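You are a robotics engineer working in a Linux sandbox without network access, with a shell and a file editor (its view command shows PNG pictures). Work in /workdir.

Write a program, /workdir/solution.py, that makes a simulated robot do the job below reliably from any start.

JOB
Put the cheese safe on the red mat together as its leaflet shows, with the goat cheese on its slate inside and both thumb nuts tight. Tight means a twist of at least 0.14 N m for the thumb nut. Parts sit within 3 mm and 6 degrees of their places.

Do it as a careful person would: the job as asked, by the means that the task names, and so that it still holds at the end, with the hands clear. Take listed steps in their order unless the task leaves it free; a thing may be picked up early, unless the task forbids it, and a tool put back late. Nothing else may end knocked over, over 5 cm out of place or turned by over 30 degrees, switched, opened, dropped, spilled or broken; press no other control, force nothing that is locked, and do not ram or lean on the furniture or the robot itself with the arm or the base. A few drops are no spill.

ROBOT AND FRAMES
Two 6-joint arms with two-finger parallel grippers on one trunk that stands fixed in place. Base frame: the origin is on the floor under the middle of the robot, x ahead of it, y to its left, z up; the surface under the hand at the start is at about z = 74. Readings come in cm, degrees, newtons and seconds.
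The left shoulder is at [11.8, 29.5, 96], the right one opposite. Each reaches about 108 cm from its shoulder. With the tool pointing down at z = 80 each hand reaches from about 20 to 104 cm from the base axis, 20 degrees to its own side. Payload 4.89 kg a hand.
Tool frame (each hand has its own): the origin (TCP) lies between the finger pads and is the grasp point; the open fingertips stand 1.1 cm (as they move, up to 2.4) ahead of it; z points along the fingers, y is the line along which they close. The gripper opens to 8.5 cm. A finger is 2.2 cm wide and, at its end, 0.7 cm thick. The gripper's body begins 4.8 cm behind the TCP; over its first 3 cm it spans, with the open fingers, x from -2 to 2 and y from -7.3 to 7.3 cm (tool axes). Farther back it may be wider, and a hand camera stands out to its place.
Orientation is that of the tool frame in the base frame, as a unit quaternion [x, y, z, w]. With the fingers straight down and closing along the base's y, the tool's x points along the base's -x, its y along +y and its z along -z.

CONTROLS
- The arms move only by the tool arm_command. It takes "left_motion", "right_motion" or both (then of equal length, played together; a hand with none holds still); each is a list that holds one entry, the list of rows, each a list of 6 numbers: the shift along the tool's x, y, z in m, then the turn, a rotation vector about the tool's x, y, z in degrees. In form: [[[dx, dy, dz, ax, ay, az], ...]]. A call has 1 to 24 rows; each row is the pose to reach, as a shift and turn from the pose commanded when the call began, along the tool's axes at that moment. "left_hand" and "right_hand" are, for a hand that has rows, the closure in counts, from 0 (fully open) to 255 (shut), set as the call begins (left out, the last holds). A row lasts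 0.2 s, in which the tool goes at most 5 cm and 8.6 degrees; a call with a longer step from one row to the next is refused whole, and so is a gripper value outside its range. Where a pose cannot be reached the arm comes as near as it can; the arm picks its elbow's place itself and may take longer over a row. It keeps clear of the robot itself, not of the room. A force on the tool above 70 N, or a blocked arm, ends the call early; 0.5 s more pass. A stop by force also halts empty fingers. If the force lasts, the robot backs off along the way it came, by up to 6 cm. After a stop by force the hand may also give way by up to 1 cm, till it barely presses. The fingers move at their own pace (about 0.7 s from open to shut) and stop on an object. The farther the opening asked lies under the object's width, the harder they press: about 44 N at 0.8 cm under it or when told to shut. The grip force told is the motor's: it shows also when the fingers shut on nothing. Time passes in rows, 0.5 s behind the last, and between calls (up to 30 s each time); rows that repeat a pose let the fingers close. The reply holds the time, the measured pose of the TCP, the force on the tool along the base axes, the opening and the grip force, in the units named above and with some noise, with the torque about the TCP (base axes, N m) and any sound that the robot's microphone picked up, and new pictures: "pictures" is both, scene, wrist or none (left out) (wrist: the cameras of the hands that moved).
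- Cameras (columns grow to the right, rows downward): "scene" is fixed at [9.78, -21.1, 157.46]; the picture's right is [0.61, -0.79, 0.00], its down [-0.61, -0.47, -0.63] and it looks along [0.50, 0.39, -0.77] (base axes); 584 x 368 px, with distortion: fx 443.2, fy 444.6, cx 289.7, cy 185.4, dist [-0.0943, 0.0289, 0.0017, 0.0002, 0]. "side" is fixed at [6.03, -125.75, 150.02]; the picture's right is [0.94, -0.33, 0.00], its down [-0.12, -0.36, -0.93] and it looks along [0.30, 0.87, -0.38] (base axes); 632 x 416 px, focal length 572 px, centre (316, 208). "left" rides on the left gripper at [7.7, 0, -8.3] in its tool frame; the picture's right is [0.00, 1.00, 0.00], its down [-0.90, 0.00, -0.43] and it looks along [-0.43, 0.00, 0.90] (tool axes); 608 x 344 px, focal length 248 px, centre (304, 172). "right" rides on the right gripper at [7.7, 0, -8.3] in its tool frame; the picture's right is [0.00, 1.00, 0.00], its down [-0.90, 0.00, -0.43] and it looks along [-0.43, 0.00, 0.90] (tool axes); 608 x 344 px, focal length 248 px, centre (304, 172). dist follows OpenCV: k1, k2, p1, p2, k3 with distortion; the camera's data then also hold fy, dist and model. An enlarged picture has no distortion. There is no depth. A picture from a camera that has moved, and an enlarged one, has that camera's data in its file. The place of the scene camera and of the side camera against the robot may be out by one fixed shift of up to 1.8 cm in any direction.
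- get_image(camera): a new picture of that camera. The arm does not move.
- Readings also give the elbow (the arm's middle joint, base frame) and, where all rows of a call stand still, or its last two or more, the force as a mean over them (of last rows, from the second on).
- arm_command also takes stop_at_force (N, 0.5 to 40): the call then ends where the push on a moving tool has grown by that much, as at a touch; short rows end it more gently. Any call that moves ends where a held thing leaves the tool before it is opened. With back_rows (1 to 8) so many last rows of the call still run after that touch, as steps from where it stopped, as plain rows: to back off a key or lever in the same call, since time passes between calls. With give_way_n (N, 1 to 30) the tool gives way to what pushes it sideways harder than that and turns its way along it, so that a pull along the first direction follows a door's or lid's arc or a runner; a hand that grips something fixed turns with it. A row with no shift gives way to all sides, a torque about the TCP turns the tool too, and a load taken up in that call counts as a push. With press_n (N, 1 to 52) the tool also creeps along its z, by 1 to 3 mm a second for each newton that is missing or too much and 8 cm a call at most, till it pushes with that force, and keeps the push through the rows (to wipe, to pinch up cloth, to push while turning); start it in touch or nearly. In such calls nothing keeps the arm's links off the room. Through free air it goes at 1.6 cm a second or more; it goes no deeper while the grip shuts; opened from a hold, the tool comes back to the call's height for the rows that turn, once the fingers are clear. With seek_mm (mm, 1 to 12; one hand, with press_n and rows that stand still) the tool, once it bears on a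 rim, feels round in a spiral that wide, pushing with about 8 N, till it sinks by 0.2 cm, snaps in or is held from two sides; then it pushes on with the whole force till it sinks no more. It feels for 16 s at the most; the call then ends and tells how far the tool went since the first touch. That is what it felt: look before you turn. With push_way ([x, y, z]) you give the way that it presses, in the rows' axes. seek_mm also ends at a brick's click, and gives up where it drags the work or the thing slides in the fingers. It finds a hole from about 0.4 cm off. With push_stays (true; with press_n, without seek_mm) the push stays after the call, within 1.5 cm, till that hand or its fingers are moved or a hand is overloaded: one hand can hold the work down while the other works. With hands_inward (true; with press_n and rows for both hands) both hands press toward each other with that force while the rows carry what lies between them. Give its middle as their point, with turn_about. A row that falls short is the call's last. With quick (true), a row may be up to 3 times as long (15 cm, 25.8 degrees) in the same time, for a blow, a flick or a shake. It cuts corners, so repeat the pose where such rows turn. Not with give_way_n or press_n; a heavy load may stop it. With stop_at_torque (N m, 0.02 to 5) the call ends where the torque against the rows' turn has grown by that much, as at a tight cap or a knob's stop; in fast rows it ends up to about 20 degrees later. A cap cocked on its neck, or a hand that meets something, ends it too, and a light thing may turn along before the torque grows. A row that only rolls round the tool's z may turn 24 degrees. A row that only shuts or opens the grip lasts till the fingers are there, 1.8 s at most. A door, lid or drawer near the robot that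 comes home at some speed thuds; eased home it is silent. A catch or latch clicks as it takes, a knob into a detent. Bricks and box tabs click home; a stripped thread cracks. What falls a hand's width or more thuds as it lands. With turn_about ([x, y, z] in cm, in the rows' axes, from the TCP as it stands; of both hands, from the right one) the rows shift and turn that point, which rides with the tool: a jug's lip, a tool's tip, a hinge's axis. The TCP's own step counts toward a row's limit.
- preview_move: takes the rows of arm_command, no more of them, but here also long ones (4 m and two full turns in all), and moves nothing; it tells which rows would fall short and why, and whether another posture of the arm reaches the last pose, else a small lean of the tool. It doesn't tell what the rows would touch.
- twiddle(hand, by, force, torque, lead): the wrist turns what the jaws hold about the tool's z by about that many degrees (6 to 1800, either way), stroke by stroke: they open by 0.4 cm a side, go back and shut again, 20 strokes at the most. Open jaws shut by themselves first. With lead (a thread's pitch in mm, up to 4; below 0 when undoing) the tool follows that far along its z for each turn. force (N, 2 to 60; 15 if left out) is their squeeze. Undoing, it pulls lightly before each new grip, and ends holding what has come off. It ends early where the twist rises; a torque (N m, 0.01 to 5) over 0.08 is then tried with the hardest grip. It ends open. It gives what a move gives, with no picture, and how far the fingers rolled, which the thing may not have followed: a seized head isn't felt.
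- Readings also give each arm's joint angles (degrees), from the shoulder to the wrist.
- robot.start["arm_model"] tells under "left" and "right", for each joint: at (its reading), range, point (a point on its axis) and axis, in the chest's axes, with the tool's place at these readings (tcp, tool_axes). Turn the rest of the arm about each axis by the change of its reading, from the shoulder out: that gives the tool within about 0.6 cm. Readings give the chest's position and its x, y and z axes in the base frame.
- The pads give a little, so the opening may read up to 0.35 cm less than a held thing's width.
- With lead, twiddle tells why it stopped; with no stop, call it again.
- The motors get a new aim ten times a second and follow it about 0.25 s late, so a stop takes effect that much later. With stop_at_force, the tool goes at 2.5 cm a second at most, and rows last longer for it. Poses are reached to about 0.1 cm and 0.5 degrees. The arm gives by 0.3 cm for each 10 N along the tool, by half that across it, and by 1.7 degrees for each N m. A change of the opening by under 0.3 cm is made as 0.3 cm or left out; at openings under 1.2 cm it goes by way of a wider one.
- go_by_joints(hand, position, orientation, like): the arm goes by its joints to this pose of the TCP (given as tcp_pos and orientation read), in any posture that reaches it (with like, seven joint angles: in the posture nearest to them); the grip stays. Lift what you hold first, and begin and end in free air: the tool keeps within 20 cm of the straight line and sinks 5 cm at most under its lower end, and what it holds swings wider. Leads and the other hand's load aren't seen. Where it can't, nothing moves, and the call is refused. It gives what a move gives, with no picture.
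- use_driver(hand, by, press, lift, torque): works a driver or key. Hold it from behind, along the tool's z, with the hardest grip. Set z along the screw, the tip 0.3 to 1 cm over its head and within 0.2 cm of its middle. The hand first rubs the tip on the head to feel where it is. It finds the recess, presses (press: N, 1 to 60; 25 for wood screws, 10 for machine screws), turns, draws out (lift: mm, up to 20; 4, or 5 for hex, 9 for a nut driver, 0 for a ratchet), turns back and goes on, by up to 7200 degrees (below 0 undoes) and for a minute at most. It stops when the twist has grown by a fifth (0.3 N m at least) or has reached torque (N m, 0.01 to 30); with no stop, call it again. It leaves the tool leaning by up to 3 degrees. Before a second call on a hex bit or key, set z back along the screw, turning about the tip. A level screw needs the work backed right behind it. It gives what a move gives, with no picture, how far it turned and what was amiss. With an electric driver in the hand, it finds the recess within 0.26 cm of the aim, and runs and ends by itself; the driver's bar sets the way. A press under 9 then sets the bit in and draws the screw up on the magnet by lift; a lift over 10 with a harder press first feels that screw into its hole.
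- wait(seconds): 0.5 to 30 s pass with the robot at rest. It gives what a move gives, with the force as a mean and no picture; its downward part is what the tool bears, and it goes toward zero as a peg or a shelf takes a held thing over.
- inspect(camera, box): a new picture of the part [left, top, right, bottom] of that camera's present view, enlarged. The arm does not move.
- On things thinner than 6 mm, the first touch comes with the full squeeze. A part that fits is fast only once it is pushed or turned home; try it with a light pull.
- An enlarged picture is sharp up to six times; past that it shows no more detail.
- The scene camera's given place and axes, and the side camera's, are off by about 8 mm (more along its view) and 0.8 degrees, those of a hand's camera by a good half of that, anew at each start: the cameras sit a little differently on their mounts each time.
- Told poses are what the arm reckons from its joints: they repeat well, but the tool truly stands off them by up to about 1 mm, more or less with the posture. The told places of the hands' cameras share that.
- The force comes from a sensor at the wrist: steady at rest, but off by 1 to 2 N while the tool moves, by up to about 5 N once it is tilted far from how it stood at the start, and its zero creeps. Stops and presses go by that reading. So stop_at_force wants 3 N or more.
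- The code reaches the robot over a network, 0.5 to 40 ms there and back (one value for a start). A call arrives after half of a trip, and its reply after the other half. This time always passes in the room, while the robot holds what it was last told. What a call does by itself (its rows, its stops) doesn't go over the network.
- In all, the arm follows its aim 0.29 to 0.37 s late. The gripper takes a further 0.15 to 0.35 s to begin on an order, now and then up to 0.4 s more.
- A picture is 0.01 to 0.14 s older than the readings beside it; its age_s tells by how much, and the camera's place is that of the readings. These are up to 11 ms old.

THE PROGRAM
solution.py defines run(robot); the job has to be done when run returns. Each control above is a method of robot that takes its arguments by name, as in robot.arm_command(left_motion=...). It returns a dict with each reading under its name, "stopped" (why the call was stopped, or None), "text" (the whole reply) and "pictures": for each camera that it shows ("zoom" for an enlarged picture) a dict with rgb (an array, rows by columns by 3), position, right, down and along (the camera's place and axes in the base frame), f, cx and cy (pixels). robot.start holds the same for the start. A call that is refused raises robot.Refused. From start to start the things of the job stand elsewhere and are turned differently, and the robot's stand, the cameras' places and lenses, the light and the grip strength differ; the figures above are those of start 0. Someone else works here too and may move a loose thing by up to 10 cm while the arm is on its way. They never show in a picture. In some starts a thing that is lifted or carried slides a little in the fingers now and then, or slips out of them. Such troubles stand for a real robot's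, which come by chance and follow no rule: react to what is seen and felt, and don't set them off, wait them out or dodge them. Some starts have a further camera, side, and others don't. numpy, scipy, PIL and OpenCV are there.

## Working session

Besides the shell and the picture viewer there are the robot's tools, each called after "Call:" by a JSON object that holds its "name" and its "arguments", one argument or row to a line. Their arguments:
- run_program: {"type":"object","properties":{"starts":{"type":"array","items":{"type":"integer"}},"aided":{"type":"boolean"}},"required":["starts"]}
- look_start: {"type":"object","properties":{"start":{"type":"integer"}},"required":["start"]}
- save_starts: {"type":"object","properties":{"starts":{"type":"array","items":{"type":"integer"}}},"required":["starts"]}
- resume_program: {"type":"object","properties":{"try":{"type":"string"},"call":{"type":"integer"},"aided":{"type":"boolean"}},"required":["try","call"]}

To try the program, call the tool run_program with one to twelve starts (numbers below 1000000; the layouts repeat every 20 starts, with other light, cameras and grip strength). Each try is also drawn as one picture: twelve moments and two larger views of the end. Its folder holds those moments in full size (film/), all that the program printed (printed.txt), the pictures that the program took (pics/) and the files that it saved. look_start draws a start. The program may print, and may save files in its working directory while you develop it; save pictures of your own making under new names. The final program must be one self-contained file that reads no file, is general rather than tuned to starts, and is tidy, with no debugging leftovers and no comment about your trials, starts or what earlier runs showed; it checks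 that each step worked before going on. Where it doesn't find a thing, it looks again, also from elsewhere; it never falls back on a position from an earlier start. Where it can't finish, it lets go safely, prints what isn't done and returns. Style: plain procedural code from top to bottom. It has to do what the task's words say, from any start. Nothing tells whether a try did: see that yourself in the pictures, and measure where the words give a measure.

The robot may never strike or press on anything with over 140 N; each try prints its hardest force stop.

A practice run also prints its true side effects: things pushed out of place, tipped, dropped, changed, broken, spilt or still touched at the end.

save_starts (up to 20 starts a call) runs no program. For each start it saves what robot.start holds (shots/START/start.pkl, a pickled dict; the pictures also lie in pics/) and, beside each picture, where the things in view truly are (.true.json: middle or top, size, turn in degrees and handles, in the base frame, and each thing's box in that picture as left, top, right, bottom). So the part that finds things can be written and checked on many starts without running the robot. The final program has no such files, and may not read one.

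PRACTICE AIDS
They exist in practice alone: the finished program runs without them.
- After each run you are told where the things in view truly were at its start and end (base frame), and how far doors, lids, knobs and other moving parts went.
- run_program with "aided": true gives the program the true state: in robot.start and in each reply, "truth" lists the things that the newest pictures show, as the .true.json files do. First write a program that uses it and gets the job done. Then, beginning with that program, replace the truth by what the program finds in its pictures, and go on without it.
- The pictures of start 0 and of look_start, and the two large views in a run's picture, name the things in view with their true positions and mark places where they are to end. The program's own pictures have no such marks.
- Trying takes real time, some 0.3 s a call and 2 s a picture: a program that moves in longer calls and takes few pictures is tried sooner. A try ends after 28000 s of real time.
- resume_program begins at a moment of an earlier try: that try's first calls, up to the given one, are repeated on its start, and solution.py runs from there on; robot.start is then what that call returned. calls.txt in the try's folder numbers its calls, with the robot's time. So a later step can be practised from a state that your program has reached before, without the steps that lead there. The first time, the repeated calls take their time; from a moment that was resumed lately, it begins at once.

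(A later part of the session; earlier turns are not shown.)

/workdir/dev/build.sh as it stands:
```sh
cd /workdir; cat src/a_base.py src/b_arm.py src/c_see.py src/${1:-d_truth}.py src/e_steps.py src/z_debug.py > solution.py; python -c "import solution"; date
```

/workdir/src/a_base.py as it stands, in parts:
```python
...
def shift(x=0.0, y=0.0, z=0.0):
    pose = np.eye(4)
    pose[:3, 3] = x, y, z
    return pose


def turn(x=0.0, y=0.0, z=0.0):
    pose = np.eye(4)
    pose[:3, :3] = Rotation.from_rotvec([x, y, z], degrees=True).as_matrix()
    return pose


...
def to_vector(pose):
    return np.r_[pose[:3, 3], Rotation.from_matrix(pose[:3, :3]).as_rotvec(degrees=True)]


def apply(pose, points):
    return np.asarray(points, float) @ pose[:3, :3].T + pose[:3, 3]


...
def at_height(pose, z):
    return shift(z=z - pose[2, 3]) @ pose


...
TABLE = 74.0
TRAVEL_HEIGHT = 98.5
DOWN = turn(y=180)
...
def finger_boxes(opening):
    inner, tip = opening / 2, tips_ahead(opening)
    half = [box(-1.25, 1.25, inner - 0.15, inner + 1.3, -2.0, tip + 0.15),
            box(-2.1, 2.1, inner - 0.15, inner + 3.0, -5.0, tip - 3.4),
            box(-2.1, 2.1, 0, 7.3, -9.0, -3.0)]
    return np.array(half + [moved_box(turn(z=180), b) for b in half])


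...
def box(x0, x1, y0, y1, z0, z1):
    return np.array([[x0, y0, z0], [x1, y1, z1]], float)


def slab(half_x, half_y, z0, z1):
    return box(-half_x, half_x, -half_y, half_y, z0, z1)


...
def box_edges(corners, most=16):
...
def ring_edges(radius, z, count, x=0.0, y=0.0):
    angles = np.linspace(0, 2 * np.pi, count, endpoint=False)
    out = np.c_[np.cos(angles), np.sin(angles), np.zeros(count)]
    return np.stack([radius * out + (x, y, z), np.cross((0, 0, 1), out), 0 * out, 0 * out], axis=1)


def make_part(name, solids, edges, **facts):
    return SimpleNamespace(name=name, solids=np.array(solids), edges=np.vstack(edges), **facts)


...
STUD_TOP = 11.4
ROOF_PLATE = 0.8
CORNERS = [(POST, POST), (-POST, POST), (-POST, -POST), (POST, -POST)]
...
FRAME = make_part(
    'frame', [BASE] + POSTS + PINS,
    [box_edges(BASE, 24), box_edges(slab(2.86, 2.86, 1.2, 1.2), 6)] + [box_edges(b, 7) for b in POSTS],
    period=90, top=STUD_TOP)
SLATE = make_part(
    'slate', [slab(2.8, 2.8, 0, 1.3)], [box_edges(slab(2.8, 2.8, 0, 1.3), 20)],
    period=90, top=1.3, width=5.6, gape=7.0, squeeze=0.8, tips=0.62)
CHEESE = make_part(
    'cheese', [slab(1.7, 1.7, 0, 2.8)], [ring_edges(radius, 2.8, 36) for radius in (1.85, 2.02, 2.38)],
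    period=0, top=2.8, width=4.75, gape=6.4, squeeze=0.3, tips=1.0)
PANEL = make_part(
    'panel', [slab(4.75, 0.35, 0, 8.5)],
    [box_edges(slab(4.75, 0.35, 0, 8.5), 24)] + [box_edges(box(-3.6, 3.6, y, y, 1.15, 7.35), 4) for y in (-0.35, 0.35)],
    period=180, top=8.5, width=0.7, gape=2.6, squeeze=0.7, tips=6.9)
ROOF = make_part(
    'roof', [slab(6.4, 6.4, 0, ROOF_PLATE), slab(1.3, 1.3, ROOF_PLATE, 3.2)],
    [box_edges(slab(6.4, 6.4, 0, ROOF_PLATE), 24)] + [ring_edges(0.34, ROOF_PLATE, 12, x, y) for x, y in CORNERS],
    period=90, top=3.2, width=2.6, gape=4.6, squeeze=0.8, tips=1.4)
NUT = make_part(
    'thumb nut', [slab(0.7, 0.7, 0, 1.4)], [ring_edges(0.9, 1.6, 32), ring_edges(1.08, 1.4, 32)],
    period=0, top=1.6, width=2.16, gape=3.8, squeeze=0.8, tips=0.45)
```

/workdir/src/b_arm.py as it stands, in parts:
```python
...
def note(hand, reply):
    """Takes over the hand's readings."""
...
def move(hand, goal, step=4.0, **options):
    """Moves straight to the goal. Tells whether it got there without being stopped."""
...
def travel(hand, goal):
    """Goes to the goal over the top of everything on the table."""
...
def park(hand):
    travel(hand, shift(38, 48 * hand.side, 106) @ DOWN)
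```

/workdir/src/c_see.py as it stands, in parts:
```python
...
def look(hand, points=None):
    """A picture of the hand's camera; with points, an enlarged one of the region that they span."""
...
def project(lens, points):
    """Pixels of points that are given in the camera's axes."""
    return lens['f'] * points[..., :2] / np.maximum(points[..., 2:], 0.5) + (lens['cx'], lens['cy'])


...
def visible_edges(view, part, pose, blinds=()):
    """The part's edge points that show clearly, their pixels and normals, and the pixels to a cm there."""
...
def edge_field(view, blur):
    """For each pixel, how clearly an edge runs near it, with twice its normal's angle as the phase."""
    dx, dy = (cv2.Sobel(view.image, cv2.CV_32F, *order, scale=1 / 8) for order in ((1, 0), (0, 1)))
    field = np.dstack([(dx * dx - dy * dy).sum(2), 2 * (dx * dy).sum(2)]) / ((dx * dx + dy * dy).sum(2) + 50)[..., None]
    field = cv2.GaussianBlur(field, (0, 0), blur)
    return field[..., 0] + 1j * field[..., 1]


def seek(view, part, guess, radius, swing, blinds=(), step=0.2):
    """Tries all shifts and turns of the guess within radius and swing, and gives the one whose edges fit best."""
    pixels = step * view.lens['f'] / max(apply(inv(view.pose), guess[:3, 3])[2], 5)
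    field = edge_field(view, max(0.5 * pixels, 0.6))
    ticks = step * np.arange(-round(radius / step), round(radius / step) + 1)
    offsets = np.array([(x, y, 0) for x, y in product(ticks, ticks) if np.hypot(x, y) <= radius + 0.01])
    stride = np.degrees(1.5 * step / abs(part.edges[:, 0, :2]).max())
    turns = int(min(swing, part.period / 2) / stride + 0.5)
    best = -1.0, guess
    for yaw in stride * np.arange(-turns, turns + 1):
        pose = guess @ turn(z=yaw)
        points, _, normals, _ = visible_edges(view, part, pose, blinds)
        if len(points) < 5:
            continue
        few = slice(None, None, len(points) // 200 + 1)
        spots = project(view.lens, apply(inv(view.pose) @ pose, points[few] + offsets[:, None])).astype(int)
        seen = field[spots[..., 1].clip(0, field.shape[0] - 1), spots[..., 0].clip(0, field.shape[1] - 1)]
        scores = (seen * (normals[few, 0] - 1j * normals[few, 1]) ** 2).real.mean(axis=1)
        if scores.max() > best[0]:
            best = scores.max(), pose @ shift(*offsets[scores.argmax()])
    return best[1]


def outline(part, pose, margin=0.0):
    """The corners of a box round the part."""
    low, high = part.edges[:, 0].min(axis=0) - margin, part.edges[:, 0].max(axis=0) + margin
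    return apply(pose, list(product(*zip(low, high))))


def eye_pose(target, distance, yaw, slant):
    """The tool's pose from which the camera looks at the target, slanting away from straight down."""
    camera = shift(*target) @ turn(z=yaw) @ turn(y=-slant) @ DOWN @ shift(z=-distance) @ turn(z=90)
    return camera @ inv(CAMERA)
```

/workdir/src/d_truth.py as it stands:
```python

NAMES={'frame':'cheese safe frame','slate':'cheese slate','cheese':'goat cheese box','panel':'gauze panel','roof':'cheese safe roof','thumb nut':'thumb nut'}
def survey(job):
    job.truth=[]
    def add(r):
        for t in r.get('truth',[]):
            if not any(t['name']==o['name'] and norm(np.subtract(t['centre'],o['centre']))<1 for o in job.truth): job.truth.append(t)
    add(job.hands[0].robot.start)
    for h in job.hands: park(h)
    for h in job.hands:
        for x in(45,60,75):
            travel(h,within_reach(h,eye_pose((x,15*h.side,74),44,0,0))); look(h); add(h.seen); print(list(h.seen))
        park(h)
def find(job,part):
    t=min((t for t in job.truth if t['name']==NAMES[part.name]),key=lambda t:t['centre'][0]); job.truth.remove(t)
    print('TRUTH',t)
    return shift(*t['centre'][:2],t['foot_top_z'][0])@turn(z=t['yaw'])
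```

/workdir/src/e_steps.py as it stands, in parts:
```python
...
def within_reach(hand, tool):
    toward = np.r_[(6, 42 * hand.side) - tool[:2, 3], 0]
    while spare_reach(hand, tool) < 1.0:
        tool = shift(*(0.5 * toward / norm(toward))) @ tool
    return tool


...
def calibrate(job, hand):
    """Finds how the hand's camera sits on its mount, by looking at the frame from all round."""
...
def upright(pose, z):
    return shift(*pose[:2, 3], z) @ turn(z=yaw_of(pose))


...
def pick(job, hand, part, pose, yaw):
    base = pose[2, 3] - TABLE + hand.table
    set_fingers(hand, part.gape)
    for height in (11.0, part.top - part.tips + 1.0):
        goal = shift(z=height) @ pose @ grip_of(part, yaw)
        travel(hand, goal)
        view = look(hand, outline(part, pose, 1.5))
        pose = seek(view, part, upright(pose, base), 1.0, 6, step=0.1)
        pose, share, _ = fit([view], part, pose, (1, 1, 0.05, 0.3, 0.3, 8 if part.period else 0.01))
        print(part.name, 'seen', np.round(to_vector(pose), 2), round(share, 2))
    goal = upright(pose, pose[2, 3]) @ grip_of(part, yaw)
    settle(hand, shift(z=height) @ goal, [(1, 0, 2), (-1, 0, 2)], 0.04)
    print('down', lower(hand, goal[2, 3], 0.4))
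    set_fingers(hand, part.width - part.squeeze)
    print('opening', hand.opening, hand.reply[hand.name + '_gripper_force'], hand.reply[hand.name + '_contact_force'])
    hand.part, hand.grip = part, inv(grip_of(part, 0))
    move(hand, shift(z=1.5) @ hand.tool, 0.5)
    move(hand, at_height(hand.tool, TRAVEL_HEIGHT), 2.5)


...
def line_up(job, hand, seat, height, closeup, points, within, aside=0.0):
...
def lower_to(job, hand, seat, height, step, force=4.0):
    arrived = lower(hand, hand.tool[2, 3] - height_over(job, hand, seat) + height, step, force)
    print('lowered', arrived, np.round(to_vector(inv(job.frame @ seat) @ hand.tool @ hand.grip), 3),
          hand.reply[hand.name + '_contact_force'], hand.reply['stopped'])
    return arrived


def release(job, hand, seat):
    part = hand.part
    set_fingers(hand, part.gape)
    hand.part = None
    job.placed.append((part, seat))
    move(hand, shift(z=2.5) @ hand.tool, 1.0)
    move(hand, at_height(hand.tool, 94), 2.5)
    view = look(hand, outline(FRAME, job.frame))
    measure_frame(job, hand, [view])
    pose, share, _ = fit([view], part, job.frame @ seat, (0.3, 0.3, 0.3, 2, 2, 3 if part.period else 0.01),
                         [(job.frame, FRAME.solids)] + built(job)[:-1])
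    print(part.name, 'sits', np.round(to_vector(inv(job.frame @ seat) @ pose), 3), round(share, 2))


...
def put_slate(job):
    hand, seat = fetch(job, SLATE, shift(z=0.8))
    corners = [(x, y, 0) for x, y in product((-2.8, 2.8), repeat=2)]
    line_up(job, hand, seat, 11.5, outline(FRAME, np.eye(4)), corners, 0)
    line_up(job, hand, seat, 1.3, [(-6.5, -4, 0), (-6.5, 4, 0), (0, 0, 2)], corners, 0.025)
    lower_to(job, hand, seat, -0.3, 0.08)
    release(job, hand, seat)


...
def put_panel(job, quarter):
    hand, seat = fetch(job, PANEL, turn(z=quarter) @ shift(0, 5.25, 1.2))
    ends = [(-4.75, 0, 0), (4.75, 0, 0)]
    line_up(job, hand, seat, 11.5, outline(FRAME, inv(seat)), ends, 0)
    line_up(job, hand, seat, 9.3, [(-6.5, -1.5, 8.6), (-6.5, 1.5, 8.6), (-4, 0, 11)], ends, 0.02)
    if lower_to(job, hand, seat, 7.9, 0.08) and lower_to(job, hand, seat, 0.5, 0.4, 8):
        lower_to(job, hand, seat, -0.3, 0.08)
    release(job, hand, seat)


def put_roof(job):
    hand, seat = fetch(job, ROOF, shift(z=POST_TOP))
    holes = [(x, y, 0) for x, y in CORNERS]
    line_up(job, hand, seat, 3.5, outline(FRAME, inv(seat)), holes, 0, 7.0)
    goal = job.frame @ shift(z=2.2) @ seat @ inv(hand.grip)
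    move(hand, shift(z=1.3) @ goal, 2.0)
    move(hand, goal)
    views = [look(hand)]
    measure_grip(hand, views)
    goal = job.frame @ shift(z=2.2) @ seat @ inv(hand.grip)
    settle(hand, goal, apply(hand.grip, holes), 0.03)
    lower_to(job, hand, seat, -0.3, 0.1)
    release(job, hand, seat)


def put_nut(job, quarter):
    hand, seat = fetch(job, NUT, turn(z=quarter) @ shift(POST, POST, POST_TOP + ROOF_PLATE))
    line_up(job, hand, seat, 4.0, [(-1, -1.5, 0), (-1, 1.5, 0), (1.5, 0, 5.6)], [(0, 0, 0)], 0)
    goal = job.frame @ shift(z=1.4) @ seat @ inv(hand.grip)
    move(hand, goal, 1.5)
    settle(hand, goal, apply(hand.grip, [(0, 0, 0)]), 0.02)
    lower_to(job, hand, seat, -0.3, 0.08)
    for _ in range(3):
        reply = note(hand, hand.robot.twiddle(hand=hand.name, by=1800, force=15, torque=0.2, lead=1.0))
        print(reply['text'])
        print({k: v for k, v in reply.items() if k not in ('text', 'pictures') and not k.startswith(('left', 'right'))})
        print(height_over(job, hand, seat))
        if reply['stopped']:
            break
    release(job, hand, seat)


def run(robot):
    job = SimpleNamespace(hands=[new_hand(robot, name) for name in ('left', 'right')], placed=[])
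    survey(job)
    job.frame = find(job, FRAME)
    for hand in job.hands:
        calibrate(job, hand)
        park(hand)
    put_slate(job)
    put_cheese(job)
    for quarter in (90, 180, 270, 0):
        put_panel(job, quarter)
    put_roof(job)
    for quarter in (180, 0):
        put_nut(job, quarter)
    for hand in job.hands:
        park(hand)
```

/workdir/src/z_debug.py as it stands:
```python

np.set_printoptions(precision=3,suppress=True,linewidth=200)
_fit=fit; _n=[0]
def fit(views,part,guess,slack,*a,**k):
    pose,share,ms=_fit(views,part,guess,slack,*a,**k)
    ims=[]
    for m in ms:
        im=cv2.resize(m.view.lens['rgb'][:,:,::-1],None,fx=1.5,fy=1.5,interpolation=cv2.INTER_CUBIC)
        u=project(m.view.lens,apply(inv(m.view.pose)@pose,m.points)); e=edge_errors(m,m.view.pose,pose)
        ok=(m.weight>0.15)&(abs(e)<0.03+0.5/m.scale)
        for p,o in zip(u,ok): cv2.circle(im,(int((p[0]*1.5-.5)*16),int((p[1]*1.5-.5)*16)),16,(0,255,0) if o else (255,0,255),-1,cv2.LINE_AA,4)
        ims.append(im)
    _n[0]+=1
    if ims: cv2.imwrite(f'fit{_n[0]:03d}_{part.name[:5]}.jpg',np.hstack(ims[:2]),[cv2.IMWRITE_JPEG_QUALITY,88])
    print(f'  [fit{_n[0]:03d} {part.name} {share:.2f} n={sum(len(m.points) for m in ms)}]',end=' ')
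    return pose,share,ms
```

View /workdir/pics/m1.png

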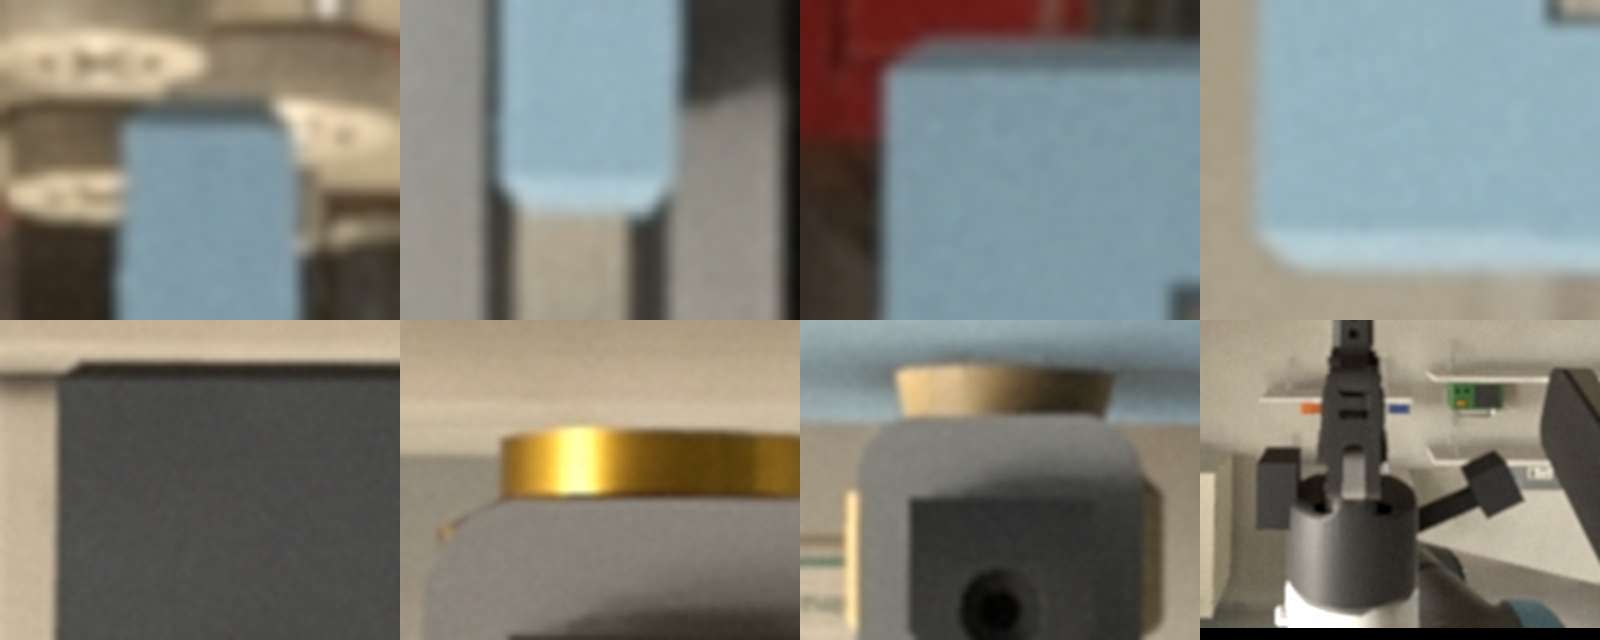

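```bash
cd /workdir; python - <<'EOF'
s=open('src/a_base.py').read()
i=s.index("SLATE = make_part(")
s=s[:i]+'''SLATE = make_part(
    'slate', [slab(2.8, 2.8, 0.1, 1.3)], [box_edges(slab(2.8, 2.8, 0.1, 1.3), 20)],
    period=90, top=1.3, width=5.6, gape=7.0, squeeze=1.0, tips=0.3)
CHEESE = make_part(
    'cheese', [slab(1.7, 1.7, 0, 2.8)], [ring_edges(radius, 2.8, 36) for radius in (1.85, 2.02, 2.38)],
    period=0, top=2.8, width=4.75, gape=6.4, squeeze=0.3, tips=0.5)
PANEL = make_part(
    'panel', [slab(4.75, 0.35, 0.14, 8.36), slab(4.61, 0.21, 0, 8.5)],
    [box_edges(slab(4.75, 0.35, 0.14, 8.36), 20), box_edges(slab(4.61, 0.21, 8.5, 8.5), 6)]
    + [box_edges(box(-3.55, 3.55, y, y, 1.05, 7.45), 4) for y in (-0.35, 0.35)],
    period=180, top=8.5, width=0.7, gape=2.6, squeeze=0.7, tips=6.0)
ROOF = make_part(
    'roof', [slab(6.4, 6.4, 0, ROOF_PLATE), slab(1.3, 1.3, ROOF_PLATE, 3.2)],
    [box_edges(slab(6.4, 6.4, 0, ROOF_PLATE), 24)] + [ring_edges(0.34, ROOF_PLATE, 12, x, y) for x, y in CORNERS],
    period=90, top=3.2, width=2.6, gape=4.6, squeeze=1.2, tips=1.25)
NUT = make_part(
    'thumb nut', [slab(0.7, 0.7, 0, 1.4)], [ring_edges(0.9, 1.6, 32), ring_edges(1.08, 1.4, 32)],
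    period=0, top=1.6, width=2.16, gape=3.8, squeeze=1.0, tips=0.35)
'''
s=s.replace("ROOF_PLATE = 0.8","ROOF_PLATE = 0.85").replace("TRAVEL_HEIGHT = 98.5","TRAVEL_HEIGHT = 97.5")
s=s.replace("""box(-2.1, 2.1, inner - 0.15, inner + 3.0, -5.0, tip - 3.4),
            box(-2.1, 2.1, 0, 7.3, -9.0, -3.0)]""","""box(-2.0, 2.0, inner + 0.1, inner + 3.0, -5.0, tip - 3.6),
            box(-2.0, 2.0, inner + 0.1, 7.3, -9.0, -3.5)]""").replace("box(-1.25, 1.25, inner - 0.15, inner + 1.3, -2.0, tip + 0.15)","box(-1.25, 1.25, inner - 0.1, inner + 1.3, -2.0, tip + 0.15)")
open('src/a_base.py','w').write(s)

s=open('src/c_see.py').read()
i=s.index("def seek("); j=s.index("def outline(")
s=s[:i]+'''def seek(view, part, guess, radius, swing, blinds=(), step=0.2, axis=2):
    """Tries turns of the guess about one of its axes, with shifts across it. Gives the pose whose edges fit best."""
    pixels = step * view.lens['f'] / max(apply(inv(view.pose), guess[:3, 3])[2], 5)
    field = edge_field(view, max(0.5 * pixels, 0.6))
    ticks = step * np.arange(-round(radius / step), round(radius / step) + 1)
    offsets = np.insert([pair for pair in product(ticks, ticks) if norm(pair) < radius + 0.01], axis, 0, axis=1)
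    stride = np.degrees(1.5 * step / abs(part.edges[:, 0]).max())
    turns = int(swing / stride + 0.5)
    best = -1.0, guess
    for angle in stride * np.arange(-turns, turns + 1):
        pose = guess @ turn(*(angle * np.eye(3)[axis]))
        points, _, normals, _ = visible_edges(view, part, pose, blinds)
        if len(points) < 5:
            continue
        few = slice(None, None, len(points) // 200 + 1)
        spots = project(view.lens, apply(inv(view.pose) @ pose, points[few] + offsets[:, None])).astype(int)
        seen = field[spots[..., 1].clip(0, field.shape[0] - 1), spots[..., 0].clip(0, field.shape[1] - 1)]
        scores = (seen * (normals[few, 0] - 1j * normals[few, 1]) ** 2).real.mean(axis=1)
        if scores.max() > best[0]:
            best = scores.max(), pose @ shift(*offsets[scores.argmax()])
    return best[1]


'''+s[j:]
open('src/c_see.py','w').write(s)

s=open('src/e_steps.py').read()
s=s.replace("pose = seek(view, part, upright(pose, base), 1.0, 6, step=0.1)","pose = seek(view, part, upright(pose, base), 1.0, 6 if part.period else 0, step=0.1)")
s=s.replace("[(1, 0, 2), (-1, 0, 2)], 0.04)","[(1, 0, 2), (-1, 0, 2)], 0.08)")
s=s.replace("""    move(hand, shift(z=1.5) @ hand.tool, 0.5)
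    move(hand, at_height(hand.tool, TRAVEL_HEIGHT), 2.5)
""","""    move(hand, shift(z=1.5) @ hand.tool, 0.5)
    move(hand, at_height(hand.tool, TRAVEL_HEIGHT), 2.5)
""")
s=s.replace("corners, 0.025)","corners, 0.04)").replace("ends, 0.02)","ends, 0.04)").replace("holes), 0.03)","holes), 0.04)").replace("[(0, 0, 0)]), 0.02)","[(0, 0, 0)]), 0.03)")
s=s.replace("[(-6.5, -1.5, 8.6), (-6.5, 1.5, 8.6), (-4, 0, 11)]","[(-6.5, -1.5, 8.6), (-6.5, 1.5, 8.6), (-3, 0, 17.8)]")
s=s.replace("""    line_up(job, hand, seat, 11.5, outline(FRAME, inv(seat)), ends, 0)
    line_up(job, hand, seat, 9.3,""","""    line_up(job, hand, seat, 11.0,""")
s=s.replace("if lower_to(job, hand, seat, 7.9, 0.08)","if lower_to(job, hand, seat, 9.1, 0.4) and lower_to(job, hand, seat, 7.9, 0.1)")
i=s.index("    for _ in range(3):\n        reply = note(hand, hand.robot.twiddle"); j=s.index("    release(job, hand, seat)\n\n\ndef run")
s=s[:i]+s[j:]
s=s.replace("""    for hand in job.hands:
        calibrate(job, hand)
        park(hand)
""","""    for hand in job.hands:
        calibrate(job, hand)
        park(hand)
    print('MOUNTS', [to_vector(h.mount).round(4).tolist() for h in job.hands])
""")
open('src/e_steps.py','w').write(s)

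s=open('src/d_truth.py').read()
s=s.replace("""        for x in(45,60,75):
            travel(h,within_reach(h,eye_pose((x,15*h.side,74),44,0,0))); look(h); add(h.seen); print(list(h.seen))
        park(h)
""","""        for x in(50,66,82):
            travel(h,within_reach(h,eye_pose((x,17*h.side-3,74),41,0,12))); views.append(look(h)); views[-1].hand=h.name; add(h.seen)
        park(h)
    import pickle
    for v in views: v=v
    pickle.dump(([{k:x for k,x in vars(v).items() if k!='image'} for v in views],job.truth),open('survey.pkl','wb'))
""").replace("    job.truth=[]\n","    job.truth=[]; views=[]\n")
open('src/d_truth.py','w').write(s)
s=open('src/z_debug.py').read()
s+='''
_play=play; _calls=[0]
def play(hand,poses,**o):
    z0=hand.tool[:3,3].copy(); r=_play(hand,poses,**o)
    extra={k:v for k,v in r.items() if 'sound' in k or 'hear' in k}
    if extra: print('SOUND',r['time'],extra)
    if r['stopped'] and 'as much as was asked' not in r['stopped']: print('STOP',r['time'],r['stopped'],'from',z0,'at',hand.tool[:3,3],'to',poses[-1][:3,3],len(poses))
    if hand.part and o.get(hand.name+'_hand') is None and hand.opening<hand.part.width-0.22:
        print('DROPPED',hand.part.name,r['time'],r['text'][-300:]); hand.robot.wait(seconds=1); t=hand.robot.get_image(camera=hand.name)['truth']
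        print([x for x in t if x['name']==NAMES[hand.part.name]]); raise SystemExit
    return r
_run=run
def run(robot):
    try: _run(robot)
    except SystemExit: pass
'''
open('src/z_debug.py','w').write(s)
EOF
sh dev/build.sh
```

```text
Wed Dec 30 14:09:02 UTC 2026
```

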